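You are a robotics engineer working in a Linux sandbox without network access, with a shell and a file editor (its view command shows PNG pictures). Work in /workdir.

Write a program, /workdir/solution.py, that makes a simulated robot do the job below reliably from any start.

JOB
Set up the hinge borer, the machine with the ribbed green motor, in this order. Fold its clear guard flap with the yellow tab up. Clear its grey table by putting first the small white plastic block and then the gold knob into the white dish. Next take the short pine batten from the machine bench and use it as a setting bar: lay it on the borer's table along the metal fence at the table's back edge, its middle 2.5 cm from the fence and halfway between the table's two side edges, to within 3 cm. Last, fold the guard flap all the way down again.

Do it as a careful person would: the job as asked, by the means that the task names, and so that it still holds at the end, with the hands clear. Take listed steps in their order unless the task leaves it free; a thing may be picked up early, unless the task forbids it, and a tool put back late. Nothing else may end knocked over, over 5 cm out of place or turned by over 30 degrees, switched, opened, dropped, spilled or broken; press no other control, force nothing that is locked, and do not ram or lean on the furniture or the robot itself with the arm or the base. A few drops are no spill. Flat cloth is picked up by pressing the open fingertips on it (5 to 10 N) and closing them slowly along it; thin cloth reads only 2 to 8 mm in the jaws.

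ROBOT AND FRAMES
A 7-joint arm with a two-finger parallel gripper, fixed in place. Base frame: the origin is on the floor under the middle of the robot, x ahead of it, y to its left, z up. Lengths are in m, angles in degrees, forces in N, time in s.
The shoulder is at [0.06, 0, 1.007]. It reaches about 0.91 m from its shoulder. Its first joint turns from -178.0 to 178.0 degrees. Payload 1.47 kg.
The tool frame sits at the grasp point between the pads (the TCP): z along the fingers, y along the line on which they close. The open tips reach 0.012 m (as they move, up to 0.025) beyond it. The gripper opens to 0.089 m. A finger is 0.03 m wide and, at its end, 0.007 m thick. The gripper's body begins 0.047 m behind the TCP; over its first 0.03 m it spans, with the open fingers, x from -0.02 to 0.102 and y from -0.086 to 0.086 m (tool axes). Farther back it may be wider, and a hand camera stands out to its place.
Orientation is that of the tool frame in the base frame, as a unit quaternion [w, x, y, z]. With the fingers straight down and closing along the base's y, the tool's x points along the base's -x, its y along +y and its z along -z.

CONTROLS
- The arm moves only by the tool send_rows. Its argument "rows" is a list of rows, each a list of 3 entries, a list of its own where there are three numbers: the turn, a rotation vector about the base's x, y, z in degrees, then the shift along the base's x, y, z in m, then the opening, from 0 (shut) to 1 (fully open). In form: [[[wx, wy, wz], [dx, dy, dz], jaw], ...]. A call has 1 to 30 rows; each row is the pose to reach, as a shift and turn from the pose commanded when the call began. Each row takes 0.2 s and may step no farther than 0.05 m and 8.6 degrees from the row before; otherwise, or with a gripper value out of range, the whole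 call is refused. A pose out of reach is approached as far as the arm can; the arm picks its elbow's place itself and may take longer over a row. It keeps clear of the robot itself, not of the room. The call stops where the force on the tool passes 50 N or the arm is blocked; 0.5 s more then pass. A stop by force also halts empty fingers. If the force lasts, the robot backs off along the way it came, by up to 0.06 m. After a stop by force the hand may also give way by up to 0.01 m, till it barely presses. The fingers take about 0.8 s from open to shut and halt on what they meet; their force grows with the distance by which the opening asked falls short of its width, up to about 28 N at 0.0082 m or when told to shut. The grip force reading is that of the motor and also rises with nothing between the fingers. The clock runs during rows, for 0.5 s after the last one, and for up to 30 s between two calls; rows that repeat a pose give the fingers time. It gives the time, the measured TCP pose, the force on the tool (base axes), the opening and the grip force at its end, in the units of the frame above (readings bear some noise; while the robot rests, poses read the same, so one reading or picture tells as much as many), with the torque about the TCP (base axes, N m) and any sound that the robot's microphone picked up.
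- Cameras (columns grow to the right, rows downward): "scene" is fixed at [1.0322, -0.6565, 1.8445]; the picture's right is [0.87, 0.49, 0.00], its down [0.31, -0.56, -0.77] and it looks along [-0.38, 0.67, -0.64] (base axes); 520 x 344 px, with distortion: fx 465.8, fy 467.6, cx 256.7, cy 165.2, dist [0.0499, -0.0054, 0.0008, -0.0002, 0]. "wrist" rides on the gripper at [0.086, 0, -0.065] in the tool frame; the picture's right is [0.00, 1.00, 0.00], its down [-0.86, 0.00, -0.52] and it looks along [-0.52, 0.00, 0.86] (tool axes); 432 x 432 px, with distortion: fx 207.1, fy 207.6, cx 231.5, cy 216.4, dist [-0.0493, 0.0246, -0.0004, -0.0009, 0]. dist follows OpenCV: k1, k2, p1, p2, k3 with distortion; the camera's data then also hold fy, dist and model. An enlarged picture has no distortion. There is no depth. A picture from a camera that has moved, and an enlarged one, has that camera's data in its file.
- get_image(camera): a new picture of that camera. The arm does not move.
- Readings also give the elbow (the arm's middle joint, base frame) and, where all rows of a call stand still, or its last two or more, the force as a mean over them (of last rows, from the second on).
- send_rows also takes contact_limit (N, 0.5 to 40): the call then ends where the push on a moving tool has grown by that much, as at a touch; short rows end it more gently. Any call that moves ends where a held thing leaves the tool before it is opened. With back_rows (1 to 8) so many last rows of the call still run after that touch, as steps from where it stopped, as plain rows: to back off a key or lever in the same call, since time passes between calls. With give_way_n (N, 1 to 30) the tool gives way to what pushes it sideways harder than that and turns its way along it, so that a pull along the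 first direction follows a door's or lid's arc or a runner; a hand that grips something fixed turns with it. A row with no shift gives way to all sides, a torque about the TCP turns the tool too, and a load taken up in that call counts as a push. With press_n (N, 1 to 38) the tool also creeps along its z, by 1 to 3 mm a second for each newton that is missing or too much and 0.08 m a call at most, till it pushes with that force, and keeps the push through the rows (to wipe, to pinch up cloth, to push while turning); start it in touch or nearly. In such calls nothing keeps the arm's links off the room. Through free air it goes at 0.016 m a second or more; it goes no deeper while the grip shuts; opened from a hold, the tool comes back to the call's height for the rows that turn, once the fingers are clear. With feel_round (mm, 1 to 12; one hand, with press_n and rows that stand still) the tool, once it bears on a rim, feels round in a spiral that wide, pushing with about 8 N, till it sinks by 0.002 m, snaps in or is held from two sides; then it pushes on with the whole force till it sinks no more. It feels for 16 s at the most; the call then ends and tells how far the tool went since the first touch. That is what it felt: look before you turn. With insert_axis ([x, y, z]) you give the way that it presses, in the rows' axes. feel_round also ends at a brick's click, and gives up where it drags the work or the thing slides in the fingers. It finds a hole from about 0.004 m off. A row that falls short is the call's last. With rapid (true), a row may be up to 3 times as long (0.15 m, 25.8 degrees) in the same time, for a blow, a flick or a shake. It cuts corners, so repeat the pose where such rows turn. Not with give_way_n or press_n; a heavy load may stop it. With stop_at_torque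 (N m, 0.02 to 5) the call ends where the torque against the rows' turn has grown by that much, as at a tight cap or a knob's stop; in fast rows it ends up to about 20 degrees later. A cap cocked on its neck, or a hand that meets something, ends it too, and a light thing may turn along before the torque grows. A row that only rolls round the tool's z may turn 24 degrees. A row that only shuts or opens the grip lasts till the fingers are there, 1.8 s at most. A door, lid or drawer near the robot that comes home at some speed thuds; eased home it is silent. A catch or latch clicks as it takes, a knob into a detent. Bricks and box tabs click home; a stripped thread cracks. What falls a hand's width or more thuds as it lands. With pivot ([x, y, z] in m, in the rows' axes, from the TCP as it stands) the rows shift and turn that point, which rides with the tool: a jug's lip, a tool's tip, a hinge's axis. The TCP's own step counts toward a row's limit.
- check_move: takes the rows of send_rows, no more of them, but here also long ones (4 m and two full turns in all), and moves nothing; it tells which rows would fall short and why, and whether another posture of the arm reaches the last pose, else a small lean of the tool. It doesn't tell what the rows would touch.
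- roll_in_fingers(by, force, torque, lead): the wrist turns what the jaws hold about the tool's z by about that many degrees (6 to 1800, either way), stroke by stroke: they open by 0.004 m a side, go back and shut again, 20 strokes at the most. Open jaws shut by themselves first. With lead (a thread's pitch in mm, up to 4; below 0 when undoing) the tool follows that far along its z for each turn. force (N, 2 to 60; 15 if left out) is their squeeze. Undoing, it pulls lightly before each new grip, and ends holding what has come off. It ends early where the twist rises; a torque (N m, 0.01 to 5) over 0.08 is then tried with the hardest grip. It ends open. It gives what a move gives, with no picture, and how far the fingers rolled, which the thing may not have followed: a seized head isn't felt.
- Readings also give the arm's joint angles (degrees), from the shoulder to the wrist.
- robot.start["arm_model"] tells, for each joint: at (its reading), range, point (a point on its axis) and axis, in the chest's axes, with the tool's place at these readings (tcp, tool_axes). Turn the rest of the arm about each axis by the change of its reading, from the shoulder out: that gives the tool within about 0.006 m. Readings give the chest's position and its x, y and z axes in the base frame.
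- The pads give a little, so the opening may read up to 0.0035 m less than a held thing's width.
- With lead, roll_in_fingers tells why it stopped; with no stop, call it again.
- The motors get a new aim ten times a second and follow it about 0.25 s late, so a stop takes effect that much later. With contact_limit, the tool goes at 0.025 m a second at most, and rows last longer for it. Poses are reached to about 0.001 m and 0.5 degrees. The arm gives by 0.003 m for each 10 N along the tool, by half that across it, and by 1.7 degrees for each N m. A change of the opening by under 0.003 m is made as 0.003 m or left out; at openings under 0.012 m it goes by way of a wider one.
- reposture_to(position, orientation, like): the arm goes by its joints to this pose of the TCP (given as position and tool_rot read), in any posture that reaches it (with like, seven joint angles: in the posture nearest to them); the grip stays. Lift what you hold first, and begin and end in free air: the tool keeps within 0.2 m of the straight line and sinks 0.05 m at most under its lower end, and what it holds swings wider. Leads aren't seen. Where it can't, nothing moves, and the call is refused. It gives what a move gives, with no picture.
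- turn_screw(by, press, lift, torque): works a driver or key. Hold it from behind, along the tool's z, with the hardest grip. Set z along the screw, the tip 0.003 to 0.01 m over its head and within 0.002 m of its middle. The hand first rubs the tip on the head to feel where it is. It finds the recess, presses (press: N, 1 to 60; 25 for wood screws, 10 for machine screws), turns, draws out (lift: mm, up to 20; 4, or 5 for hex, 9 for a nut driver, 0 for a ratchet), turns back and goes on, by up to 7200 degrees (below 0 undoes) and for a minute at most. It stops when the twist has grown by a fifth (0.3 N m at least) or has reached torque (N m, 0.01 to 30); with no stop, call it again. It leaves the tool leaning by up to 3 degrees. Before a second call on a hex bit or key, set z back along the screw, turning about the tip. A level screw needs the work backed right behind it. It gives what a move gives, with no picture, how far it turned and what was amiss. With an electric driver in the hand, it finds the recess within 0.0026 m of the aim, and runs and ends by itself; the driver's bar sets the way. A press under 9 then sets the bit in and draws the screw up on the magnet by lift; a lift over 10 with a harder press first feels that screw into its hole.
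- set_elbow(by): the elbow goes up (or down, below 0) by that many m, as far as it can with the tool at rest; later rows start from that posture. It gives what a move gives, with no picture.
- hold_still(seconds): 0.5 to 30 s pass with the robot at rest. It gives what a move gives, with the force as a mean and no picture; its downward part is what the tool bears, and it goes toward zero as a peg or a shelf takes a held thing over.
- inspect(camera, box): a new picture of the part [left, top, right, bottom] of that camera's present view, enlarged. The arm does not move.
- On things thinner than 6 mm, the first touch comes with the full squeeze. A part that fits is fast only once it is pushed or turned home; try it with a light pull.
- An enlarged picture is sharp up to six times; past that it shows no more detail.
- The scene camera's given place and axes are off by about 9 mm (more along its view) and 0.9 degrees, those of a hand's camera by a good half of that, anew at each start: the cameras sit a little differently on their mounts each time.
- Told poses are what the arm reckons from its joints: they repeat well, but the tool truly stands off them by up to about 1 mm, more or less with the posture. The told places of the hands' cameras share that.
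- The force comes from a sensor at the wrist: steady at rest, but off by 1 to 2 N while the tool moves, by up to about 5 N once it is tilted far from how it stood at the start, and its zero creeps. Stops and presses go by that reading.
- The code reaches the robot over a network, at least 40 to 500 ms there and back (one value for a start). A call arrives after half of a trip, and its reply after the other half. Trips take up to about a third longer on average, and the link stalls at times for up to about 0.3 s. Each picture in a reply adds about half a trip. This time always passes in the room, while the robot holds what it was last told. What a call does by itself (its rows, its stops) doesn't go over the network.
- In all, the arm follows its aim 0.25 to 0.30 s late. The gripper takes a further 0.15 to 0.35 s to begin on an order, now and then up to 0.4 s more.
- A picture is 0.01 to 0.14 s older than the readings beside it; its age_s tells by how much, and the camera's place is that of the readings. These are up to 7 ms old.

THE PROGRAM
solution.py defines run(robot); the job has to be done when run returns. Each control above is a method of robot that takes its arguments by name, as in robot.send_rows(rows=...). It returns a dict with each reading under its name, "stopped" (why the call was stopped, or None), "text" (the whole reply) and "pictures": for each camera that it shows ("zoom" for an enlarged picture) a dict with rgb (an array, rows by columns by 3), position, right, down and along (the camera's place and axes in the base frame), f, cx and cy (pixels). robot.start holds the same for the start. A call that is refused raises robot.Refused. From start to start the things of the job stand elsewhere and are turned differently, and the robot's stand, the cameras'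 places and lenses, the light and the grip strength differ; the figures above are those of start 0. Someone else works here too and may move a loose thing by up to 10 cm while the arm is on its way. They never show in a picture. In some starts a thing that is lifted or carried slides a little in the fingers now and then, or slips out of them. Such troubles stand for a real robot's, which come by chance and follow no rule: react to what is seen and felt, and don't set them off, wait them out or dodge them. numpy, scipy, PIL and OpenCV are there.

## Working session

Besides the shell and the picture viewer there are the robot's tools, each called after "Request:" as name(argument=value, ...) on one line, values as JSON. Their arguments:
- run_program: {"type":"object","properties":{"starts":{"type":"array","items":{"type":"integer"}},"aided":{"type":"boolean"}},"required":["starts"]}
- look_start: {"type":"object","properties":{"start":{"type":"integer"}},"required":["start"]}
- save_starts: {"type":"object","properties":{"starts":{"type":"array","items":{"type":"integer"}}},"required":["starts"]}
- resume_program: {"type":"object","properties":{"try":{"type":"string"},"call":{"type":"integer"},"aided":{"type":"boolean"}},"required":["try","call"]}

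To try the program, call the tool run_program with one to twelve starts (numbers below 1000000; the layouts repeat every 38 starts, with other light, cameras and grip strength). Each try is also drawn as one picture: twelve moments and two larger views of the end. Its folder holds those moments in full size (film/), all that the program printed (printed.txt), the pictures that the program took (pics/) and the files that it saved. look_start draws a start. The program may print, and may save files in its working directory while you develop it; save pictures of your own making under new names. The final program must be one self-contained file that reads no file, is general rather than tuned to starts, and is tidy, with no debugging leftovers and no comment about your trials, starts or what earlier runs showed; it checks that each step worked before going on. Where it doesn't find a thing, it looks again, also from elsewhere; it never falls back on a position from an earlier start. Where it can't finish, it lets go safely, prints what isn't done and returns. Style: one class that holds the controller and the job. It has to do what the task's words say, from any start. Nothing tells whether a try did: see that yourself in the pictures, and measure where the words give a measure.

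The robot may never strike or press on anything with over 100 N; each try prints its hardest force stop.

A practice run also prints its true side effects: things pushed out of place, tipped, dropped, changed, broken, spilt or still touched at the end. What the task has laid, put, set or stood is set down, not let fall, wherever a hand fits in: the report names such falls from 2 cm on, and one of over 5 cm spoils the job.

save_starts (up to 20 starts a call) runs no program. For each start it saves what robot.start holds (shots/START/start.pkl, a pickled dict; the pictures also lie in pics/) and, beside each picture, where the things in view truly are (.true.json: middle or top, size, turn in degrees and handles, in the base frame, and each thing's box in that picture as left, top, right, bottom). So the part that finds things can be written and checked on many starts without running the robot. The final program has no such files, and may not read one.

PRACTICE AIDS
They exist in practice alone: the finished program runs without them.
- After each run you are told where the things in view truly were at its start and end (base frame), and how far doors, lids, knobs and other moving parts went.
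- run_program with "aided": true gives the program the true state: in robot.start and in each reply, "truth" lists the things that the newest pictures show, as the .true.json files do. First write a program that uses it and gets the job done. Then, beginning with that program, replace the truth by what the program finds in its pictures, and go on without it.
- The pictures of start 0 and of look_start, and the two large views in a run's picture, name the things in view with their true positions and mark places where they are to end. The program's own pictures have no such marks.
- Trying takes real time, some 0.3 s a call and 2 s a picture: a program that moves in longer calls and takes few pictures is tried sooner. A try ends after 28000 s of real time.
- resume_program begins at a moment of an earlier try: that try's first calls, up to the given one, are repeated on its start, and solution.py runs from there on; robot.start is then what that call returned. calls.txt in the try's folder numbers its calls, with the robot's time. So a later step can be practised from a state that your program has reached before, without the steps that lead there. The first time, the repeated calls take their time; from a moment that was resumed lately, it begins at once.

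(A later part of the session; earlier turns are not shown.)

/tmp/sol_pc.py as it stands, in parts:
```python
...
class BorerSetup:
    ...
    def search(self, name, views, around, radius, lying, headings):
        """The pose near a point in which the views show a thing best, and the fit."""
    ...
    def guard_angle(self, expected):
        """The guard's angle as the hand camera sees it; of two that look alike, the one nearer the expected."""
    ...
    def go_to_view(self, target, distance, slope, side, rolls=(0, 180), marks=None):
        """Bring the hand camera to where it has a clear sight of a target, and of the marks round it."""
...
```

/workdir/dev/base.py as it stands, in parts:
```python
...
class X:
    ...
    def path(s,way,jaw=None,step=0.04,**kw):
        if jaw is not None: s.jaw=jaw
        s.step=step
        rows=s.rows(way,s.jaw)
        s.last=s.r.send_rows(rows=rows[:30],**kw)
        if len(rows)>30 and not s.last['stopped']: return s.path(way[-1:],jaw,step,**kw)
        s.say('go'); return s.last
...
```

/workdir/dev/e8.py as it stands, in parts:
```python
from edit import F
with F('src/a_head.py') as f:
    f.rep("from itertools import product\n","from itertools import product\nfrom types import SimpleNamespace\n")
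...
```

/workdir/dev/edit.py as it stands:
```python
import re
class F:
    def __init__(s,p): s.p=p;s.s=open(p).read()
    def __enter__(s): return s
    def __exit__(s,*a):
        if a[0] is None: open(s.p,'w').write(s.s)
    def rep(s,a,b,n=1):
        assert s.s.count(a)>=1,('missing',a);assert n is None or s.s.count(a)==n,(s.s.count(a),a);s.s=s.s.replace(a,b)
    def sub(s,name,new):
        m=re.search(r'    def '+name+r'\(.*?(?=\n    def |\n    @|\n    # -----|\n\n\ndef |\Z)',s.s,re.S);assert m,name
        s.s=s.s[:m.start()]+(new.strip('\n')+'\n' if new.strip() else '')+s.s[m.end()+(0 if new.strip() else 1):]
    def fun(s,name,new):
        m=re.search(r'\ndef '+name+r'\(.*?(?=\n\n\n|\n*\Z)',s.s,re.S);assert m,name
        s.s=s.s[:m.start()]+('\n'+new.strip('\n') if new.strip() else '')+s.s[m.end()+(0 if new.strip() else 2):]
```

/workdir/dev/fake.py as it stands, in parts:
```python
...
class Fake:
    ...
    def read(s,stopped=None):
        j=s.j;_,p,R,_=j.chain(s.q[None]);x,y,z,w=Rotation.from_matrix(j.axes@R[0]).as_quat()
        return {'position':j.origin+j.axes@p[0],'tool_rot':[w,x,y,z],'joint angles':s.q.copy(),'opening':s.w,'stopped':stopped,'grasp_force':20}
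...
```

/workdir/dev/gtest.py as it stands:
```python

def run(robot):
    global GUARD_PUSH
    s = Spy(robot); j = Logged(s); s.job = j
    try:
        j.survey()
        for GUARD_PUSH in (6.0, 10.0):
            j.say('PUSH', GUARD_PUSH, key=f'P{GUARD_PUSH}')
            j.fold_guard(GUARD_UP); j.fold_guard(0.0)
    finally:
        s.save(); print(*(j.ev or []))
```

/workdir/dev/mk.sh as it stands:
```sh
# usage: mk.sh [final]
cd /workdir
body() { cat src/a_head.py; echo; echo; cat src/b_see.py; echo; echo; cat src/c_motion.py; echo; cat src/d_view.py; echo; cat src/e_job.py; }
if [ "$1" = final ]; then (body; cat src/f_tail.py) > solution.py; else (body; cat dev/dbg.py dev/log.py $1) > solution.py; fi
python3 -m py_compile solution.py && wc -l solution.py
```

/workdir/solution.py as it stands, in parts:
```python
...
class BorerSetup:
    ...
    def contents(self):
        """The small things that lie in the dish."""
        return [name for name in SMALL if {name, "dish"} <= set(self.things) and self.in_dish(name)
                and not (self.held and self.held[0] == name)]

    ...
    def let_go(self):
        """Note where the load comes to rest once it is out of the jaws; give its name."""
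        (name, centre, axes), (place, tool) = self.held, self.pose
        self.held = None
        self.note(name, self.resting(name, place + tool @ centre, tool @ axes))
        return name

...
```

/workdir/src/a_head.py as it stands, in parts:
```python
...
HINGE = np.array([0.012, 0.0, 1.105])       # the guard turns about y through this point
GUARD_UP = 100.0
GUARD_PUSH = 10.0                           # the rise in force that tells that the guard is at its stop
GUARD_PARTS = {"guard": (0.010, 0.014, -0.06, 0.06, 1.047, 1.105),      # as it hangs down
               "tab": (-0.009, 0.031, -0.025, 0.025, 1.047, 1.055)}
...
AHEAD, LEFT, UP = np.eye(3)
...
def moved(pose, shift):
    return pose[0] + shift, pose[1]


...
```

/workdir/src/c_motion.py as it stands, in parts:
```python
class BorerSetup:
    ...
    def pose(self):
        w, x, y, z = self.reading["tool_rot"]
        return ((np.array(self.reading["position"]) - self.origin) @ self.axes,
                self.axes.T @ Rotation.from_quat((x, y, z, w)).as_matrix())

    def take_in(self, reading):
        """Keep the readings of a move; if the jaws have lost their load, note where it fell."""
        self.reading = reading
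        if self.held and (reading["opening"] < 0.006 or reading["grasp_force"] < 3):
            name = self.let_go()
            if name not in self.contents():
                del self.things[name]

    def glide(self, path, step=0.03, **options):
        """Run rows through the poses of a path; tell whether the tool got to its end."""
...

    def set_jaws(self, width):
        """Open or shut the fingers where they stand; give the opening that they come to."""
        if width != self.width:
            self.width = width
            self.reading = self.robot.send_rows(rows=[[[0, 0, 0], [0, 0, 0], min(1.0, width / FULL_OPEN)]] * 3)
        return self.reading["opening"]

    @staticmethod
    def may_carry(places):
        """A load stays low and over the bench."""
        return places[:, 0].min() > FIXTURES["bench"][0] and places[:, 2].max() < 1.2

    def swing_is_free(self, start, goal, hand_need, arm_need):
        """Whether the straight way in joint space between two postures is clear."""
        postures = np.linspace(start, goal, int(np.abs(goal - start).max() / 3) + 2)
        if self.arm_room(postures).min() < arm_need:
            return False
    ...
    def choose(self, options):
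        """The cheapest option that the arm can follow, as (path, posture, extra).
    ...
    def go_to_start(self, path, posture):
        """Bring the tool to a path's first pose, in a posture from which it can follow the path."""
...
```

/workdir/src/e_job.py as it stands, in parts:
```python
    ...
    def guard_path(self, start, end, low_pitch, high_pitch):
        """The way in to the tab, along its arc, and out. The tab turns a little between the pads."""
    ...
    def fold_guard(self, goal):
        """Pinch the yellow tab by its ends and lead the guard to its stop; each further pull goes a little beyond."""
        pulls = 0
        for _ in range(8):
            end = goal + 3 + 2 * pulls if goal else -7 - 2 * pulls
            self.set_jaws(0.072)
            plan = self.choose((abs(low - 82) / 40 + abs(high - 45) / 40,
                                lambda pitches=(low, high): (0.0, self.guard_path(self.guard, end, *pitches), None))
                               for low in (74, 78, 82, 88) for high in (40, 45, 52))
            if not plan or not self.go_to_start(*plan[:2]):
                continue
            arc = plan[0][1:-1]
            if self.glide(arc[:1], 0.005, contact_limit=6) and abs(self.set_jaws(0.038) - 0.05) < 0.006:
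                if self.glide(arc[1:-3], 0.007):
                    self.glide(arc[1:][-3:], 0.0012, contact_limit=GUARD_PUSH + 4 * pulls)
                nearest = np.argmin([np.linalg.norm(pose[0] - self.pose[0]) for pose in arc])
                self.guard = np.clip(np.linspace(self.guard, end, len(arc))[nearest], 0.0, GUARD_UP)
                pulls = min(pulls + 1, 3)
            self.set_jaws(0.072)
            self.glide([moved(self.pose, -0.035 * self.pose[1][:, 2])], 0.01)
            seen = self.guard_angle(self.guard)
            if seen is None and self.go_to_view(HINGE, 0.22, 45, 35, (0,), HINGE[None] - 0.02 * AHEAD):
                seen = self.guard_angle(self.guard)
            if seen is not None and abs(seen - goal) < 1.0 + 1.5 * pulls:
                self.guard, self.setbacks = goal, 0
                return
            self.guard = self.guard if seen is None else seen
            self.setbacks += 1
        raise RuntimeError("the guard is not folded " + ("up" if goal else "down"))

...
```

Request:
run_program(starts=[137,138,140,133,115], aided=true)

```text
start 137: the program ran to its end; ended at 138 s after 56 calls; force stops 0; side effects: none; picture: runs/026_start137/film.png
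truly, at the start (base frame, m): hinge borer guard middle [0.584, -0.372, 1.071], turned to -0.0 degrees (shut 0.0, open 100.0); corner block middle [0.546, -0.423, 0.95], turned 162.0 degrees; trinket dish middle [0.106, -0.608, 0.892], turned 176.0 degrees; door knob middle [0.653, -0.406, 0.952], turned -94.0 degrees; pine batten middle [0.351, -0.634, 0.894], turned 135.0 degrees; hinge borer table top [0.578, -0.366, 0.94], turned -135.0 degrees
truly, at the end (base frame, m): hinge borer guard middle [0.584, -0.372, 1.071], turned to 0.0 degrees (shut 0.0, open 100.0); corner block middle [0.546, -0.423, 0.95], turned 162.0 degrees; trinket dish middle [0.106, -0.608, 0.892], turned 176.0 degrees; door knob middle [0.653, -0.406, 0.952], turned -94.0 degrees; pine batten middle [0.351, -0.634, 0.894], turned 135.0 degrees; hinge borer table top [0.578, -0.366, 0.94], turned -135.0 degrees; hinge borer spindle middle [0.633, -0.421, 1.058], turned to 0.0 degrees (shut 0.0, open 360.0); hinge borer head middle [0.69, -0.478, 1.193], slid to -0.0 (shut 0.0, open 0.075); hinge borer switch middle [0.524, -0.602, 1.004], turned to -0.0 degrees (shut 0.0, open 50.0); spare bits drawer middle [0.558, -0.286, 0.75], slid to 0.0 (shut 0.0, open 0.338); stay unit middle [0.762, -0.016, 0.927], turned 45.0 degrees
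truly, parts that move: hinge borer guard turns from 0 (shut) to 100 (open) degrees: -0 at the start, -0 to 100 on the way, 0 at the end; pillar drill guard turns from 0 (shut) to 95 (open) degrees: 90 at the start, 90 to 90 on the way, 90 at the end; pillar drill spindle turns from 0 (shut) to 360 (open) degrees: 0 at the start, 0 to 0 on the way, 0 at the end; pillar drill quill slides from 0 (shut) to 70 (open) mm: -0 at the start, -0 to -0 on the way, -0 at the end; pillar drill switch turns from 0 (shut) to 50 (open) degrees: -0 at the start, -0 to -0 on the way, -0 at the end; hinge borer switch turns from 0 (shut) to 50 (open) degrees: -0 at the start, -0 to -0 on the way, -0 at the end; edge tape drawer slides from 0 (shut) to 338 (open) mm: 0 at the start, 0 to 0 on the way, 0 at the end; hinge borer spindle turns from 0 (shut) to 360 (open) degrees: 0 at the start, 0 to 0 on the way, 0 at the end
8:P6.0 17:guard90 24:guard100 32:guard11 40:guard1 40:P10.0 48:guard100 56:guard0

start 138: the program ran to its end; ended at 165 s after 70 calls; force stops 0; side effects: none; picture: runs/026_start138/film.png
truly, at the start (base frame, m): hinge borer guard middle [0.527, 0.0, 1.071], turned to -0.0 degrees (shut 0.0, open 100.0); corner block middle [0.515, -0.016, 0.95], turned -83.0 degrees; trinket dish middle [0.341, -0.387, 0.892], turned -178.0 degrees; door knob middle [0.579, 0.101, 0.952], turned 154.0 degrees; pine batten middle [0.638, -0.377, 0.894], turned -180.0 degrees; hinge borer table top [0.518, 0.0, 0.94], turned -90.0 degrees; hinge borer head middle [0.676, 0.0, 1.193], slid to -0.0 (shut 0.0, open 0.075); hinge borer switch middle [0.647, -0.205, 1.004], turned to -0.0 degrees (shut 0.0, open 50.0); hinge borer feed lever middle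 [0.639, -0.163, 1.509], turned to -0.0 degrees (shut 0.0, open 50.0); stay unit middle [0.374, 0.35, 0.927], turned 90.0 degrees
truly, at the end (base frame, m): hinge borer guard middle [0.525, 0.0, 1.072], turned to 3.2 degrees (shut 0.0, open 100.0); corner block middle [0.515, -0.016, 0.95], turned -83.0 degrees; trinket dish middle [0.341, -0.387, 0.892], turned -178.0 degrees; door knob middle [0.579, 0.101, 0.952], turned 154.0 degrees; pine batten middle [0.638, -0.377, 0.894], turned -180.0 degrees; hinge borer table top [0.518, 0.0, 0.94], turned -90.0 degrees; hinge borer head middle [0.676, 0.0, 1.193], slid to -0.0 (shut 0.0, open 0.075); hinge borer switch middle [0.647, -0.205, 1.004], turned to -0.0 degrees (shut 0.0, open 50.0); spare bits drawer middle [0.446, 0.042, 0.75], slid to 0.0 (shut 0.0, open 0.338); stay unit middle [0.374, 0.35, 0.927], turned 90.0 degrees
truly, parts that move: hinge borer guard turns from 0 (shut) to 100 (open) degrees: -0 at the start, -0 to 100 on the way, 3.2 at the end; hinge borer head slides from 0 (shut) to 75 (open) mm: -0 at the start, -0 to -0 on the way, -0 at the end; hinge borer switch turns from 0 (shut) to 50 (open) degrees: -0 at the start, -0 to -0 on the way, -0 at the end; hinge borer feed lever turns from 0 (shut) to 50 (open) degrees: -0 at the start, -0 to -0 on the way, -0 at the end; pillar drill guard turns from 0 (shut) to 95 (open) degrees: 90 at the start, 90 to 90 on the way, 90 at the end; pillar drill switch turns from 0 (shut) to 50 (open) degrees: -0 at the start, -0 to -0 on the way, -0 at the end; pillar drill quill slides from 0 (shut) to 70 (open) mm: -0 at the start, -0 to -0 on the way, -0 at the end; edge tape drawer slides from 0 (shut) to 338 (open) mm: 0 at the start, 0 to 0 on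 the way, 0 at the end
19:P6.0 31:guard94 38:guard99 46:guard10 54:guard0 54:P10.0 62:guard99 70:guard1

start 140: the program ran to its end; ended at 159 s after 71 calls; force stops 0; side effects: none; picture: runs/026_start140/film.png
truly, at the start (base frame, m): hinge borer guard middle [0.577, 0.0, 1.071], turned to -0.0 degrees (shut 0.0, open 100.0); corner block middle [0.576, -0.209, 0.95], turned 172.0 degrees; trinket dish middle [0.414, -0.513, 0.892], turned 49.0 degrees; door knob middle [0.551, 0.068, 0.952], turned 103.0 degrees; pine batten middle [0.58, -0.366, 0.894], turned -180.0 degrees; hinge borer table top [0.567, 0.0, 0.94], turned -90.0 degrees; stay unit middle [0.41, 0.35, 0.927], turned 90.0 degrees; hinge borer spindle middle [0.645, 0.0, 1.058], turned to 0.0 degrees (shut 0.0, open 360.0); hinge borer head middle [0.726, 0.0, 1.193], slid to -0.0 (shut 0.0, open 0.075)
truly, at the end (base frame, m): hinge borer guard middle [0.577, 0.0, 1.071], turned to 0.1 degrees (shut 0.0, open 100.0); corner block middle [0.576, -0.209, 0.95], turned 172.0 degrees; trinket dish middle [0.414, -0.513, 0.892], turned 49.0 degrees; door knob middle [0.551, 0.068, 0.952], turned 103.0 degrees; pine batten middle [0.58, -0.366, 0.894], turned -180.0 degrees; hinge borer table top [0.567, 0.0, 0.94], turned -90.0 degrees; hinge borer spindle middle [0.645, 0.0, 1.058], turned to 0.0 degrees (shut 0.0, open 360.0); hinge borer head middle [0.726, 0.0, 1.193], slid to -0.0 (shut 0.0, open 0.075); hinge borer switch middle [0.697, -0.205, 1.004], turned to -0.0 degrees (shut 0.0, open 50.0); spare bits drawer middle [0.496, 0.043, 0.75], slid to 0.0 (shut 0.0, open 0.338)
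truly, parts that move: hinge borer guard turns from 0 (shut) to 100 (open) degrees: -0 at the start, -0 to 99.5 on the way, 0.1 at the end; hinge borer spindle turns from 0 (shut) to 360 (open) degrees: 0 at the start, 0 to 0 on the way, 0 at the end; hinge borer head slides from 0 (shut) to 75 (open) mm: -0 at the start, -0 to -0 on the way, -0 at the end; hinge borer feed lever turns from 0 (shut) to 50 (open) degrees: -0 at the start, -0 to -0 on the way, -0 at the end; hinge borer switch turns from 0 (shut) to 50 (open) degrees: -0 at the start, -0 to -0 on the way, -0 at the end; pillar drill guard turns from 0 (shut) to 95 (open) degrees: 90 at the start, 90 to 90 on the way, 90 at the end; pillar drill switch turns from 0 (shut) to 50 (open) degrees: -0 at the start, -0 to -0 on the way, -0 at the end; pillar drill quill slides from 0 (shut) to 70 (open) mm: -0 at the start, -0 to -0 on the way, -0 at the end
21:P6.0 33:guard92 40:guard98 48:guard9 55:guard0 55:P10.0 63:guard98 71:guard0

start 133: the program ran to its end; ended at 166 s after 62 calls; force stops 0; side effects: none; picture: runs/026_start133/film.png
truly, at the start (base frame, m): hinge borer guard middle [0.408, -0.478, 1.071], turned to -0.0 degrees (shut 0.0, open 100.0); corner block middle [0.351, -0.451, 0.95], turned -1.0 degrees; trinket dish middle [0.058, -0.608, 0.892], turned -176.0 degrees; door knob middle [0.464, -0.519, 0.952], turned 88.0 degrees; pine batten middle [0.242, -0.798, 0.894], turned 135.0 degrees; hinge borer table top [0.401, -0.472, 0.94], turned -135.0 degrees; hinge borer spindle middle [0.456, -0.527, 1.058], turned to 0.0 degrees (shut 0.0, open 360.0); hinge borer head middle [0.513, -0.584, 1.193], slid to -0.0 (shut 0.0, open 0.075)
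truly, at the end (base frame, m): hinge borer guard middle [0.408, -0.478, 1.071], turned to 0.0 degrees (shut 0.0, open 100.0); corner block middle [0.351, -0.451, 0.95], turned -1.0 degrees; trinket dish middle [0.058, -0.608, 0.892], turned -176.0 degrees; door knob middle [0.464, -0.519, 0.952], turned 88.0 degrees; pine batten middle [0.242, -0.798, 0.894], turned 135.0 degrees; hinge borer table top [0.401, -0.472, 0.94], turned -135.0 degrees; hinge borer spindle middle [0.456, -0.527, 1.058], turned to 0.0 degrees (shut 0.0, open 360.0); hinge borer head middle [0.513, -0.584, 1.193], slid to -0.0 (shut 0.0, open 0.075); hinge borer switch middle [0.347, -0.708, 1.004], turned to -0.0 degrees (shut 0.0, open 50.0); spare bits drawer middle [0.381, -0.392, 0.75], slid to 0.0 (shut 0.0, open 0.338); stay unit middle [0.543, -0.119, 0.927], turned 45.0 degrees
truly, parts that move: hinge borer guard turns from 0 (shut) to 100 (open) degrees: -0 at the start, -0 to 100 on the way, 0 at the end; hinge borer spindle turns from 0 (shut) to 360 (open) degrees: 0 at the start, 0 to 0 on the way, 0 at the end; hinge borer head slides from 0 (shut) to 75 (open) mm: -0 at the start, -0 to -0 on the way, -0 at the end; pillar drill guard turns from 0 (shut) to 95 (open) degrees: 90 at the start, 90 to 90 on the way, 90 at the end; hinge borer switch turns from 0 (shut) to 50 (open) degrees: -0 at the start, -0 to -0 on the way, -0 at the end; pillar drill spindle turns from 0 (shut) to 360 (open) degrees: 0 at the start, 0 to 0 on the way, 0 at the end; pillar drill quill slides from 0 (shut) to 70 (open) mm: -0 at the start, -0 to -0 on the way, -0 at the end; edge tape drawer slides from 0 (shut) to 338 (open) mm: 0 at the start, 0 to 0 on the way, 0 at the end
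14:ERR-knob7 14:P6.0 23:guard89 30:guard100 38:guard11 46:guard0 46:P10.0 54:guard99 62:guard1

start 115: the program ran to its end; ended at 182 s after 89 calls; force stops 0; side effects: none; picture: runs/026_start115/film.png
truly, at the start (base frame, m): hinge borer guard middle [0.514, 0.302, 1.071], turned to -0.0 degrees (shut 0.0, open 100.0); corner block middle [0.484, 0.313, 0.95], turned -119.0 degrees; trinket dish middle [0.692, -0.132, 0.892], turned -5.0 degrees; door knob middle [0.469, 0.391, 0.952], turned -7.0 degrees; pine batten middle [0.815, 0.105, 0.894], turned -135.0 degrees; hinge borer table top [0.507, 0.295, 0.94], turned -45.0 degrees
truly, at the end (base frame, m): hinge borer guard middle [0.514, 0.302, 1.071], turned to 0.0 degrees (shut 0.0, open 100.0); corner block middle [0.484, 0.313, 0.95], turned -119.0 degrees; trinket dish middle [0.692, -0.132, 0.892], turned -5.0 degrees; door knob middle [0.469, 0.391, 0.952], turned -7.0 degrees; pine batten middle [0.815, 0.105, 0.894], turned -135.0 degrees; hinge borer table top [0.507, 0.295, 0.94], turned -45.0 degrees; hinge borer spindle middle [0.562, 0.35, 1.058], turned to 0.0 degrees (shut 0.0, open 360.0); hinge borer head middle [0.619, 0.407, 1.193], slid to -0.0 (shut 0.0, open 0.075); hinge borer switch middle [0.743, 0.241, 1.004], turned to -0.0 degrees (shut 0.0, open 50.0); spare bits drawer middle [0.427, 0.275, 0.75], slid to 0.0 (shut 0.0, open 0.338); stay unit middle [0.16, 0.477, 0.927], turned 135.0 degrees
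truly, parts that move: hinge borer guard turns from 0 (shut) to 100 (open) degrees: -0 at the start, -0 to 100 on the way, 0 at the end; hinge borer spindle turns from 0 (shut) to 360 (open) degrees: 0 at the start, 0 to 0 on the way, 0 at the end; hinge borer head slides from 0 (shut) to 75 (open) mm: -0 at the start, -0 to -0 on the way, -0 at the end; hinge borer feed lever turns from 0 (shut) to 50 (open) degrees: -0 at the start, -0 to -0 on the way, -0 at the end; hinge borer switch turns from 0 (shut) to 50 (open) degrees: -0 at the start, -0 to -0 on the way, -0 at the end; pillar drill guard turns from 0 (shut) to 95 (open) degrees: 90 at the start, 90 to 90 on the way, 90 at the end; pillar drill spindle turns from 0 (shut) to 360 (open) degrees: 0 at the start, 0 to 0 on the way, 0 at the end; pillar drill quill slides from 0 (shut) to 70 (open) mm: -0 at the start, -0 to -0 on the way, -0 at the end
18:P6.0 29:guard91 36:guard94 43:guard98 51:guard11 59:guard0 59:P10.0 67:guard92 74:guard98 82:guard6 89:guard0
```

```bash
cd /workdir && for d in runs/026_start138 runs/026_start115 runs/026_start137; do echo $d; sed -n '/^## PUSH/,$p' $d/moves.txt | grep -E "contact_limit': [0-9]+\.0|^## guard|PUSH|heard" | sed -E 's/z \[[^]]*\]//; s/q \[[^]]*\]//; s/: the force on.*//' | cut -c1-150; done; sed -n '/^## PUSH 10/,$p' runs/026_start138/moves.txt | tail -9 | sed -E 's/q \[[^]]*\]//' | cut -c1-170
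```

```text
runs/026_start138
## PUSH 6.0
28 send t82 [-0.0526 -0.0001  1.1348]  F [-3.2  0.4  0.8] op 0.0501 27.7   {'contact_limit': 6.0} stopped in row 8
## guard 91.55555555555556 93.5 93.5
35 send t95 [-0.0461  0.      1.1444]  F [-0.3 -0.2 -0.6] op 0.0501 27.8   {'contact_limit': 10.0} stopped in row 11
## guard 99.25 99.0 99.8
43 send t111 [-0.0219 -0.0004  1.0672]  F [ 3.1 -1.   1.4] op 0.0501 27.7   {'contact_limit': 6.0} stopped in row 8
## guard 10.833333333333329 9.75 10.0
51 send t124 [-0.0161 -0.0003  1.0606]  F [ 1.1 -2.   1.3] op 0.0501 28.1   {'contact_limit': 10.0} stopped in row 9
## guard 0.375 0.0 0.0
## PUSH 10.0
59 send t142 [-0.0499  0.0001  1.1418]  F [-3.2 -2.2 -0.5] op 0.0501 27.9   {'contact_limit': 10.0} stopped in row 18
## guard 97.27777777777779 99.0 100.0
67 send t160 [-0.0166 -0.0004  1.0646]  F [ 2.1 -0.5  2.5] op 0.0501 27.7   {'contact_limit': 10.0} stopped in row 13
## guard 0.0 0.75 3.2
runs/026_start115
## PUSH 6.0
26 send t74 [-0.0548 -0.0008  1.1312]  F [-4.7 -3.5  1.1] op 0.05 28.0   {'contact_limit': 6.0} stopped in row 6
## guard 85.83333333333333 90.75 90.1
33 send t86 [-0.0482 -0.0003  1.1413]  F [ 0.5 -2.8  1.8] op 0.05 27.8   {'contact_limit': 10.0} stopped in row 12
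## guard 95.5 94.25 96.1
40 send t98 [-0.0455 -0.0008  1.1443]  F [-8.3 -4.3 -6.3] op 0.05 28.0   {'contact_limit': 14.0}  
## guard 98.5 98.25 100.0
48 send t112 [-0.023  -0.0008  1.0676]  F [ 1.6 -1.9  0.5] op 0.05 27.6   {'contact_limit': 6.0} stopped in row 7
## guard 10.833333333333329 11.0 10.4
56 send t124 [-0.0171 -0.0008  1.0599]  F [-1.2 -2.2  0.1] op 0.05 27.6   {'contact_limit': 10.0} stopped in row 11
## guard 1.0 0.0 0.0
## PUSH 10.0
64 send t140 [-0.0541 -0.0007  1.1347]  F [-0.7 -4.1  1.9] op 0.05 28.0   {'contact_limit': 10.0} stopped in row 10
## guard 91.55555555555556 91.75 92.6
71 send t151 [-0.0469 -0.0007  1.144 ]  F [-7.3 -2.9 -4.6] op 0.05 28.1   {'contact_limit': 14.0}  
## guard 100.0 97.5 100.0
79 send t167 [-0.021  -0.0008  1.0664]  F [1.1 1.  0.9] op 0.05 28.3   {'contact_limit': 10.0} stopped in row 10
## guard 4.888888888888886 6.5 7.5
86 send t178 [-0.0168 -0.0008  1.0588]  F [-1.2 -4.7  0.5] op 0.05 27.8   {'contact_limit': 14.0} stopped in row 13
## guard 1.333333333333333 0.0 0.0
runs/026_start137
## PUSH 6.0
14 send t64 [-0.0558  0.0004  1.1303]  F [-2.8  4.   1.4] op 0.0499 28.4   {'contact_limit': 6.0} stopped in row 5
## guard 85.83333333333333 90.5 88.6
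21 send t77 [-0.0468  0.0002  1.1451]  F [-1.6 -2.7 -3.4] op 0.0499 27.7   {'contact_limit': 10.0} stopped in row 14
## guard 100.0 99.5 99.7
29 send t91 [-0.0227  0.0005  1.0676]  F [ 1.3 -1.9 -1.4] op 0.0499 28.1   {'contact_limit': 6.0} stopped in row 9
## guard 10.833333333333329 10.75 9.1
37 send t102 [-0.0183  0.0005  1.0597]  F [ 0.2 -0.1 -0.9] op 0.0499 27.5   {'contact_limit': 10.0} stopped in row 9
## guard 0.875 0.75 0.0
## PUSH 10.0
45 send t118 [-0.0532  0.0003  1.1391]  F [-3.8  3.8 -0.5] op 0.0499 27.8   {'contact_limit': 10.0} stopped in row 15
## guard 91.55555555555556 99.5 97.7
53 send t135 [-0.0169  0.0005  1.0641]  F [-0.4  0.4 -0.7] op 0.0499 27.6   {'contact_limit': 10.0} stopped in row 17
## guard 0.0 0.5 0.0
## fold_guard []
63 repo t149 [-0.0718  0.0004  1.1684] z [ 0.71 -0.   -0.71] F [ 1.5 -0.3  1.2] op 0.0717 0.1  3.7   
64 send t151 [-0.0475 -0.0002  1.1433] z [ 0.71 -0.   -0.71] F [ 1.2 -0.3  1.6] op 0.0717 0.3   {'contact_limit': 6}  
65 send t153 [-0.0476  0.0002  1.1433] z [ 0.71  0.   -0.71] F [ 1.1 -1.   2. ] op 0.0501 28.2     
66 send t157 [-0.0258 -0.0003  1.0688] z [ 0.95 -0.   -0.32] F [0.8 2.7 8.6] op 0.0501 27.4     
67 send t160 [-0.0166 -0.0004  1.0646] z [ 0.96  0.   -0.27] F [ 2.1 -0.5  2.5] op 0.0501 27.7   {'contact_limit': 10.0} stopped in row 13: the force on the tool changed 
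68 send t163 [-0.0167 -0.0004  1.0646] z [ 0.96  0.   -0.27] F [ 1.7 -0.5  1.7] op 0.0717 0.1     
69 send t164 [-0.0496 -0.0001  1.0739] z [ 0.96  0.   -0.27] F [ 1.7 -0.7  1.4] op 0.0717 0.1     
## guard 0.0 0.75 3.2
```

```bash
cd /workdir && python3 - <<'E'
import sys; sys.path.insert(0,'dev')
from edit import F
with F('src/e_job.py') as f:
    f.rep('''                    self.glide(arc[1:][-3:], 0.0012, contact_limit=GUARD_PUSH + 4 * pulls)
''','''                    self.glide(arc[1:][-3:], 0.0012, contact_limit=GUARD_PUSH + 4 * pulls)
                    self.ease_off()
''')
with F('src/c_motion.py') as f:
    f.rep('''    @staticmethod
    def may_carry''','''    def ease_off(self):
        """Take back most of what the arm has given to a push, so that it does not spring ahead on letting go."""
        force = np.array(self.reading["contact_force"]) @ self.axes
        if np.linalg.norm(force) > 10:
            self.glide([moved(self.pose, 0.0002 * force)], 0.002)

    @staticmethod
    def may_carry''')
E
sed -i 's/for GUARD_PUSH in (6.0, 10.0):/for GUARD_PUSH in (15.0, 25.0, 15.0, 25.0):/' dev/gtest.py && sh dev/mk.sh dev/gtest.py
```

```text
1822 solution.py
```

Request:
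run_program(starts=[137,138,117,115], aided=true)

```text
start 137: the program ran to its end; ended at 193 s after 77 calls; force stops 0; side effects: none; picture: runs/027_start137/film.png
truly, at the start (base frame, m): hinge borer guard middle [0.584, -0.372, 1.071], turned to -0.0 degrees (shut 0.0, open 100.0); corner block middle [0.546, -0.423, 0.95], turned 162.0 degrees; trinket dish middle [0.106, -0.608, 0.892], turned 176.0 degrees; door knob middle [0.653, -0.406, 0.952], turned -94.0 degrees; pine batten middle [0.351, -0.634, 0.894], turned 135.0 degrees; hinge borer table top [0.578, -0.366, 0.94], turned -135.0 degrees
truly, at the end (base frame, m): hinge borer guard middle [0.584, -0.372, 1.071], turned to -0.0 degrees (shut 0.0, open 100.0); corner block middle [0.546, -0.423, 0.95], turned 162.0 degrees; trinket dish middle [0.106, -0.608, 0.892], turned 176.0 degrees; door knob middle [0.653, -0.406, 0.952], turned -94.0 degrees; pine batten middle [0.351, -0.634, 0.894], turned 135.0 degrees; hinge borer table top [0.578, -0.366, 0.94], turned -135.0 degrees; hinge borer spindle middle [0.633, -0.421, 1.058], turned to 0.0 degrees (shut 0.0, open 360.0); hinge borer head middle [0.69, -0.478, 1.193], slid to -0.0 (shut 0.0, open 0.075); hinge borer switch middle [0.524, -0.602, 1.004], turned to -0.0 degrees (shut 0.0, open 50.0); spare bits drawer middle [0.558, -0.286, 0.75], slid to 0.0 (shut 0.0, open 0.338); stay unit middle [0.762, -0.016, 0.927], turned 45.0 degrees
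truly, parts that move: hinge borer guard turns from 0 (shut) to 100 (open) degrees: -0 at the start, -0 to 100 on the way, -0 at the end; pillar drill guard turns from 0 (shut) to 95 (open) degrees: 90 at the start, 90 to 90 on the way, 90 at the end; pillar drill spindle turns from 0 (shut) to 360 (open) degrees: 0 at the start, 0 to 0 on the way, 0 at the end; pillar drill quill slides from 0 (shut) to 70 (open) mm: -0 at the start, -0 to -0 on the way, -0 at the end; pillar drill switch turns from 0 (shut) to 50 (open) degrees: -0 at the start, -0 to -0 on the way, -0 at the end; hinge borer switch turns from 0 (shut) to 50 (open) degrees: -0 at the start, -0 to -0 on the way, -0 at the end; edge tape drawer slides from 0 (shut) to 338 (open) mm: 0 at the start, 0 to 0 on the way, 0 at the end; hinge borer spindle turns from 0 (shut) to 360 (open) degrees: 0 at the start, 0 to 0 on the way, 0 at the end
8:P15.0 17:guard100 25:guard0 25:P25.0 34:guard99 43:guard0 43:P15.0 51:guard100 59:guard1 59:P25.0 68:guard98 77:guard1

start 138: the program ran to its end; ended at 234 s after 99 calls; force stops 0; side effects: none; picture: runs/027_start138/film.png
truly, at the start (base frame, m): hinge borer guard middle [0.527, 0.0, 1.071], turned to -0.0 degrees (shut 0.0, open 100.0); corner block middle [0.515, -0.016, 0.95], turned -83.0 degrees; trinket dish middle [0.341, -0.387, 0.892], turned -178.0 degrees; door knob middle [0.579, 0.101, 0.952], turned 154.0 degrees; pine batten middle [0.638, -0.377, 0.894], turned -180.0 degrees; hinge borer table top [0.518, 0.0, 0.94], turned -90.0 degrees; hinge borer head middle [0.676, 0.0, 1.193], slid to -0.0 (shut 0.0, open 0.075); hinge borer switch middle [0.647, -0.205, 1.004], turned to -0.0 degrees (shut 0.0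, open 50.0); hinge borer feed lever middle [0.639, -0.163, 1.509], turned to -0.0 degrees (shut 0.0, open 50.0); stay unit middle [0.374, 0.35, 0.927], turned 90.0 degrees
truly, at the end (base frame, m): hinge borer guard middle [0.526, 0.0, 1.071], turned to 0.5 degrees (shut 0.0, open 100.0); corner block middle [0.515, -0.016, 0.95], turned -83.0 degrees; trinket dish middle [0.341, -0.387, 0.892], turned -178.0 degrees; door knob middle [0.579, 0.101, 0.952], turned 154.0 degrees; pine batten middle [0.638, -0.377, 0.894], turned -180.0 degrees; hinge borer table top [0.518, 0.0, 0.94], turned -90.0 degrees; hinge borer head middle [0.676, 0.0, 1.193], slid to -0.0 (shut 0.0, open 0.075); hinge borer switch middle [0.647, -0.205, 1.004], turned to -0.0 degrees (shut 0.0, open 50.0); spare bits drawer middle [0.446, 0.042, 0.75], slid to 0.0 (shut 0.0, open 0.338); stay unit middle [0.374, 0.35, 0.927], turned 90.0 degrees
truly, parts that move: hinge borer guard turns from 0 (shut) to 100 (open) degrees: -0 at the start, -0 to 100 on the way, 0.5 at the end; hinge borer head slides from 0 (shut) to 75 (open) mm: -0 at the start, -0 to -0 on the way, -0 at the end; hinge borer switch turns from 0 (shut) to 50 (open) degrees: -0 at the start, -0 to -0 on the way, -0 at the end; hinge borer feed lever turns from 0 (shut) to 50 (open) degrees: -0 at the start, -0 to -0 on the way, -0 at the end; pillar drill guard turns from 0 (shut) to 95 (open) degrees: 90 at the start, 90 to 90 on the way, 90 at the end; pillar drill switch turns from 0 (shut) to 50 (open) degrees: -0 at the start, -0 to -0 on the way, -0 at the end; pillar drill quill slides from 0 (shut) to 70 (open) mm: -0 at the start, -0 to -0 on the way, -0 at the end; edge tape drawer slides from 0 (shut)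 to 338 (open) mm: 0 at the start, 0 to 0 on the way, 0 at the end
19:P15.0 32:guard98 40:guard0 40:P25.0 49:guard98 58:guard0 58:P15.0 66:guard99 74:guard2 81:guard0 81:P25.0 90:guard98 99:guard0

start 117: the program ran to its end; ended at 237 s after 108 calls; force stops 0; side effects: none; picture: runs/027_start117/film.png
truly, at the start (base frame, m): hinge borer guard middle [0.577, 0.0, 1.071], turned to -0.0 degrees (shut 0.0, open 100.0); corner block middle [0.501, -0.199, 0.95], turned 56.0 degrees; trinket dish middle [0.442, -0.46, 0.892], turned 103.0 degrees; door knob middle [0.519, 0.078, 0.952], turned 51.0 degrees; pine batten middle [0.527, -0.352, 0.894], turned -180.0 degrees; hinge borer table top [0.567, 0.0, 0.94], turned -90.0 degrees; pillar drill guard middle [0.533, -0.63, 1.254], turned to 90.0 degrees (shut 0.0, open 95.0); pillar drill switch middle [0.547, -0.622, 1.374], turned to -0.0 degrees (shut 0.0, open 50.0); hinge borer switch middle [0.697, -0.205, 1.004], turned to -0.0 degrees (shut 0.0, open 50.0)
truly, at the end (base frame, m): hinge borer guard middle [0.575, 0.0, 1.072], turned to 2.7 degrees (shut 0.0, open 100.0); corner block middle [0.501, -0.199, 0.95], turned 56.0 degrees; trinket dish middle [0.442, -0.46, 0.892], turned 103.0 degrees; door knob middle [0.519, 0.078, 0.952], turned 51.0 degrees; pine batten middle [0.527, -0.352, 0.894], turned -180.0 degrees; hinge borer table top [0.567, 0.0, 0.94], turned -90.0 degrees; hinge borer spindle middle [0.645, 0.0, 1.058], turned to 0.0 degrees (shut 0.0, open 360.0); hinge borer head middle [0.726, 0.0, 1.193], slid to -0.0 (shut 0.0, open 0.075); hinge borer switch middle [0.697, -0.205, 1.004], turned to -0.0 degrees (shut 0.0, open 50.0); stay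 unit middle [0.406, 0.35, 0.927], turned 90.0 degrees
truly, parts that move: hinge borer guard turns from 0 (shut) to 100 (open) degrees: -0 at the start, -0 to 100 on the way, 2.7 at the end; pillar drill guard turns from 0 (shut) to 95 (open) degrees: 90 at the start, 90 to 90 on the way, 90 at the end; pillar drill switch turns from 0 (shut) to 50 (open) degrees: -0 at the start, -0 to -0 on the way, -0 at the end; hinge borer switch turns from 0 (shut) to 50 (open) degrees: -0 at the start, -0 to -0 on the way, -0 at the end; pillar drill spindle turns from 0 (shut) to 360 (open) degrees: 0 at the start, 0 to 0 on the way, 0 at the end; hinge borer spindle turns from 0 (shut) to 360 (open) degrees: 0 at the start, 0 to 0 on the way, 0 at the end; edge tape drawer slides from 0 (shut) to 338 (open) mm: 0 at the start, 0 to 0 on the way, 0 at the end; hinge borer head slides from 0 (shut) to 75 (open) mm: -0 at the start, -0 to -0 on the way, -0 at the end
16:P15.0 28:guard94 35:guard99 43:guard7 50:guard0 50:P25.0 59:guard100 67:guard4 75:guard0 75:P15.0 83:guard100 91:guard2 91:P25.0 100:guard100 108:guard0

start 115: the program ran to its end; ended at 238 s after 110 calls; force stops 0; side effects: none; picture: runs/027_start115/film.png
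truly, at the start (base frame, m): hinge borer guard middle [0.514, 0.302, 1.071], turned to -0.0 degrees (shut 0.0, open 100.0); corner block middle [0.484, 0.313, 0.95], turned -119.0 degrees; trinket dish middle [0.692, -0.132, 0.892], turned -5.0 degrees; door knob middle [0.469, 0.391, 0.952], turned -7.0 degrees; pine batten middle [0.815, 0.105, 0.894], turned -135.0 degrees; hinge borer table top [0.507, 0.295, 0.94], turned -45.0 degrees
truly, at the end (base frame, m): hinge borer guard middle [0.513, 0.301, 1.071], turned to 0.8 degrees (shut 0.0, open 100.0); corner block middle [0.484, 0.313, 0.95], turned -119.0 degrees; trinket dish middle [0.692, -0.132, 0.892], turned -5.0 degrees; door knob middle [0.469, 0.391, 0.952], turned -7.0 degrees; pine batten middle [0.815, 0.105, 0.894], turned -135.0 degrees; hinge borer table top [0.507, 0.295, 0.94], turned -45.0 degrees; hinge borer spindle middle [0.562, 0.35, 1.058], turned to 0.0 degrees (shut 0.0, open 360.0); hinge borer head middle [0.619, 0.407, 1.193], slid to -0.0 (shut 0.0, open 0.075); hinge borer switch middle [0.743, 0.241, 1.004], turned to -0.0 degrees (shut 0.0, open 50.0); spare bits drawer middle [0.427, 0.275, 0.75], slid to 0.0 (shut 0.0, open 0.338); stay unit middle [0.16, 0.477, 0.927], turned 135.0 degrees
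truly, parts that move: hinge borer guard turns from 0 (shut) to 100 (open) degrees: -0 at the start, -0 to 100 on the way, 0.8 at the end; hinge borer spindle turns from 0 (shut) to 360 (open) degrees: 0 at the start, 0 to 0 on the way, 0 at the end; hinge borer head slides from 0 (shut) to 75 (open) mm: -0 at the start, -0 to -0 on the way, -0 at the end; hinge borer feed lever turns from 0 (shut) to 50 (open) degrees: -0 at the start, -0 to -0 on the way, -0 at the end; hinge borer switch turns from 0 (shut) to 50 (open) degrees: -0 at the start, -0 to -0 on the way, -0 at the end; pillar drill guard turns from 0 (shut) to 95 (open) degrees: 90 at the start, 90 to 90 on the way, 90 at the end; pillar drill spindle turns from 0 (shut) to 360 (open) degrees: 0 at the start, 0 to 0 on the way, 0 at the end; pillar drill quill slides from 0 (shut) to 70 (open) mm: -0 at the start, -0 to -0 on the way, -0 at the end
18:P15.0 29:guard98 37:guard1 37:P25.0 46:guard98 55:guard1 55:P15.0 63:guard97 70:guard97 78:guard4 85:guard0 85:P25.0 94:guard98 101:guard98 110:guard0
```

```bash
cd /workdir && cat > dev/gsum.py <<'E'
import sys,re,glob
for d in sorted(glob.glob(sys.argv[1])):
    L=open(d+'/moves.txt').read().split('\n'); print(d); out=''
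    for i,l in enumerate(L):
        if l.startswith('## PUSH'): print(out) if out else 0; out='  P'+l.split()[2]
        if re.search(r"contact_limit': \d+\.0",l):
            F=lambda s: ','.join(str(round(float(x))) for x in re.search(r'F \[([^]]*)\]',s).group(1).split())
            out+=' | '+('stop ' if 'stopped' in l else '')+F(l)
            if 'op 0.05' in L[i+1] or 'op 0.049' in L[i+1]: out+=' eased '+F(L[i+1])
        if 'heard' in l: out+=' HEARD'
        if l.startswith('## guard'): out+=' seen %s true %s'%tuple(x[:5] for x in l.split()[3:5])
    print(out)
E
python3 dev/gsum.py 'runs/027_*'
```

```text
runs/027_start115
  P15.0 | stop 0,-4,-1 seen 97.75 true 99.9 | stop 0,0,1 seen 1.25 true 2.2
  P25.0 | -30,-4,-14 eased -10,-4,-9 seen 98.0 true 100.0 | -13,-2,16 eased -7,-4,13 seen 0.75 true 1.0
  P15.0 | stop -1,-3,2 seen 97.0 true 98.8 | -7,-3,-6 seen 97.25 true 100.0 | stop 0,-3,1 seen 4.0 true 3.7 | stop -1,-3,0 seen 0.0 true 0.0
  P25.0 | -25,-7,-8 eased -10,-4,-7 seen 97.5 true 99.7 | -8,-3,-4 seen 97.5 true 99.9 | -13,-2,16 eased -8,-4,12 seen 0.5 true 0.8
runs/027_start117
  P15.0 | stop -5,2,1 seen 93.75 true 93.8 | -6,3,-6 seen 98.75 true 100.0 | stop -1,4,1 seen 6.75 true 6.3 | stop -3,4,1 HEARD seen 0.0 true 0.0
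  P25.0 | -27,-1,-8 eased -11,1,-8 seen 100.0 true 99.9 | stop -4,-1,1 seen 4.25 true 4.4 | -23,0,7 eased -11,2,2 HEARD seen 0.0 true 0.0
  P15.0 | stop -5,3,-1 seen 100.0 true 100.0 | stop -4,2,1 seen 2.25 true 4.6
  P25.0 | -28,1,-10 eased -13,1,-7 seen 100.0 true 99.9 | stop -4,2,3 seen 0.25 true 2.7
runs/027_start137
  P15.0 | stop 0,-1,-4 seen 100.0 true 100.0 | stop -2,3,0 seen 0.5 true -0.0
  P25.0 | -22,-2,-9 eased -11,-1,-7 seen 99.25 true 100.0 | -12,-4,15 eased -6,0,12 HEARD seen 0.5 true 0.2
  P15.0 | stop -2,-2,-1 seen 99.5 true 99.6 | stop -2,2,1 HEARD seen 0.75 true 0.0
  P25.0 | -26,-2,-11 eased -13,1,-8 seen 98.5 true 100.0 | -7,0,13 eased -8,-1,12 seen 0.75 true -0.0
runs/027_start138
  P15.0 | -11,-1,-9 eased -6,-2,-7 seen 98.25 true 100.0 | stop 2,-2,1 seen 0.0 true 0.1
  P25.0 | -14,0,-13 eased -6,0,-8 seen 98.25 true 100.0 | -17,-2,16 eased -8,0,10 seen 0.0 true 0.3
  P15.0 | stop 0,-2,0 seen 98.75 true 99.9 | stop 0,1,2 seen 2.5 true 3.0 | stop -2,-1,2 seen 0.0 true 0.0
  P25.0 | -13,-1,-9 eased -7,2,-7 seen 98.25 true 100.0 | -14,-2,15 eased -7,0,12 seen 0.0 true 0.5
```

```bash
cd /workdir && grep -h heard runs/027_*/moves.txt runs/026_*/moves.txt | sed -E 's/z \[[^]]*\]//; s/q \[[^]]*\]//' | cut -c1-200; echo; grep -l heard runs/022_*/moves.txt | wc -l; grep -h heard runs/022_*/moves.txt | sed -E 's/z \[[^]]*\]//; s/q \[[^]]*\]//' | cut -c1-160 | head -8
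python3 - <<'E'
import sys; sys.path.insert(0,'dev')
from edit import F
with F('src/c_motion.py') as f:
    f.sub('ease_off','')
with F('src/a_head.py') as f:
    f.rep('''GUARD_PUSH = 10.0                           # the rise in force that tells that the guard is at its stop
''','')
with F('src/e_job.py') as f:
    f.sub('fold_guard','''
    def pull_guard(self, end, force):
        """Pinch the yellow tab by its ends and lead it towards an angle, till the push has grown by a force.

        Tells whether the tab was gripped.
        """
        self.set_jaws(0.072)
        plan = self.choose((abs(low - 82) / 40 + abs(high - 45) / 40,
                            lambda pitches=(low, high): (0.0, self.guard_path(self.guard, end, *pitches), None))
                           for low in (74, 78, 82, 88) for high in (40, 45, 52))
        if not plan or not self.go_to_start(*plan[:2]):
            return False
        arc = plan[0][1:-1]
        gripped = self.glide(arc[:1], 0.005, contact_limit=6) and abs(self.set_jaws(0.038) - 0.05) < 0.006
        if gripped:
            if self.glide(arc[1:-3], 0.007):
                self.glide(arc[1:][-3:], 0.0012, contact_limit=force)
            nearest = np.argmin([np.linalg.norm(pose[0] - self.pose[0]) for pose in arc])
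            self.guard = np.clip(np.linspace(self.guard, end, len(arc))[nearest], 0.0, GUARD_UP)
        self.set_jaws(0.072)
        self.glide([moved(self.pose, -0.035 * self.pose[1][:, 2])], 0.01)
        self.setbacks = 0 if gripped else self.setbacks + 1
        return gripped

    def fold_guard(self, goal):
        """Bring the guard to its upper or lower stop; each further pull goes a little farther and harder.

        The tab twists between the pads on the long way, so the guard is pressed shut from a second, fresh grip.
        """
        pulls = 0
        for _ in range(9):
            if self.pull_guard(goal + 3 + 2 * pulls if goal else -7 - 2 * pulls, 13 + 4 * pulls):
                pulls = min(pulls + 1, 3)
            seen = self.guard_angle(self.guard)
            if seen is None and self.go_to_view(HINGE, 0.22, 45, 35, (0,), HINGE[None] - 0.02 * AHEAD):
                seen = self.guard_angle(self.guard)
            if seen is not None and abs(seen - goal) < 1.0 + 1.5 * pulls and pulls >= (1 if goal else 2):
                self.guard = goal
                return
            self.guard = self.guard if seen is None else seen
        raise RuntimeError("the guard is not folded " + ("up" if goal else "down"))
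''')
E
sed -n '/def guard_path/,/# --.*taking/p' src/e_job.py | head -12; grep -n -B3 -A3 "def may_carry" src/c_motion.py
```

```text
47 send t112 [-0.0183  0.0004  1.0599]  F [-3.2  4.3  0.8] op 0.05 28.1   {'contact_limit': 19.0} stopped in row 13: the force on the tool changed by as much  ['heard: thud']
71 send t162 [-0.0176  0.0005  1.0596]  F [-22.8  -0.3   7.1] op 0.05 27.9   {'contact_limit': 29.0}  ['heard: thud']
39 send t116 [-0.0148  0.0006  1.0643]  F [-11.7  -3.8  14.9] op 0.0499 28.4   {'contact_limit': 25.0}  ['heard: thud']
56 send t152 [-0.0154  0.0006  1.0635]  F [-2.   1.7  0.7] op 0.0499 27.6   {'contact_limit': 15.0} stopped in row 19: the force on the tool changed by as much  ['heard: thud']
56 send t124 [-0.0171 -0.0008  1.0599]  F [-1.2 -2.2  0.1] op 0.05 27.6   {'contact_limit': 10.0} stopped in row 11: the force on the tool changed by as much  ['heard: thud']
86 send t178 [-0.0168 -0.0008  1.0588]  F [-1.2 -4.7  0.5] op 0.05 27.8   {'contact_limit': 14.0} stopped in row 13: the force on the tool changed by as much  ['heard: thud']
59 send t162 [-0.0149 -0.0013  1.0624]  F [0.8 0.4 0.7] op 0.0499 22.0   {'contact_limit': 10.0} stopped in row 17: the force on the tool changed by as much  ['heard: thud']
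37 send t102 [-0.0183  0.0005  1.0597]  F [ 0.2 -0.1 -0.9] op 0.0499 27.5   {'contact_limit': 10.0} stopped in row 9: the force on the tool changed by as much a ['heard: thud']
53 send t135 [-0.0169  0.0005  1.0641]  F [-0.4  0.4 -0.7] op 0.0499 27.6   {'contact_limit': 10.0} stopped in row 17: the force on the tool changed by as much  ['heard: thud']
51 send t124 [-0.0161 -0.0003  1.0606]  F [ 1.1 -2.   1.3] op 0.0501 28.1   {'contact_limit': 10.0} stopped in row 9: the force on the tool changed by as much a ['heard: thud']
68 send t155 [-0.0166 -0.0004  1.064 ]  F [ 0.8 -1.5  1.1] op 0.05 27.8   {'contact_limit': 10.0} stopped in row 14: the force on the tool changed by as much  ['heard: thud']

8
116 send t259 [-0.0161 -0.0016  1.0605]  F [-18.1  -7.4   8.3] op 0.0501 20.8     ['heard: thud']
129 send t282 [-0.016   0.0008  1.0629]  F [-13.9  -1.3  13.3] op 0.05 27.6     ['heard: thud']
115 send t242 [-0.0116 -0.0009  1.0541]  F [-2.7  0.7  1.3] op 0.072 1.0     ['heard: thud']
144 send t349 [-0.0163 -0.0001  1.0611]  F [-17.9  -7.   13. ] op 0.05 28.7     ['heard: thud']
118 send t314 [-0.0155  0.0005  1.0632]  F [-15.3   3.9  18.1] op 0.05 28.1     ['heard: thud']
115 send t274 [-0.0156 -0.0006  1.0636]  F [-13.3  -5.3  15.4] op 0.0499 23.2     ['heard: thud']
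154 send t368 [-0.015  -0.0008  1.064 ]  F [-15.2  -9.   13.1] op 0.05 28.1     ['heard: thud']
121 send t270 [-0.0147 -0.0001  1.0626]  F [-10.5   0.4  14.6] op 0.05 28.4     ['heard: thud']
    def guard_path(self, start, end, low_pitch, high_pitch):
        """The way in to the tab, along its arc, and out. The tab turns a little between the pads."""
        arc = []
        for angle in np.linspace(start, end, int(abs(end - start) / 6) + 2):
            axes = aim(0, np.interp(angle, (0, GUARD_UP), (low_pitch, high_pitch)))
            grip = HINGE + turn("y", angle) @ (TAB_GRIP - HINGE)
            arc.append((grip - axes @ (-0.005, 0, tip_reach(0.05) - 0.006), axes))
        return [moved(arc[0], -0.035 * arc[0][1][:, 2]), *arc, moved(arc[-1], -0.035 * arc[-1][1][:, 2])]

    def pull_guard(self, end, force):
        """Pinch the yellow tab by its ends and lead it towards an angle, till the push has grown by a force.

215-        return self.reading["opening"]
216-
217-    @staticmethod
218:    def may_carry(places):
219-        """A load stays low and over the bench."""
220-        return places[:, 0].min() > FIXTURES["bench"][0] and places[:, 2].max() < 1.2
221-
```

```bash
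cd /workdir && python3 - <<'E'
import sys; sys.path.insert(0,'dev')
from edit import F
with F('src/c_motion.py') as f:
    f.rep('''            name = self.let_go()
            if name not in self.contents():''','''            name = self.let_go()
            print(f"The {name} slipped out of the fingers and is looked for again.")
            if name not in self.contents():''')
E
sh dev/mk.sh final && awk 'length>120' solution.py && cp solution.py dev/final_v2.py
```

```text
1710 solution.py
```

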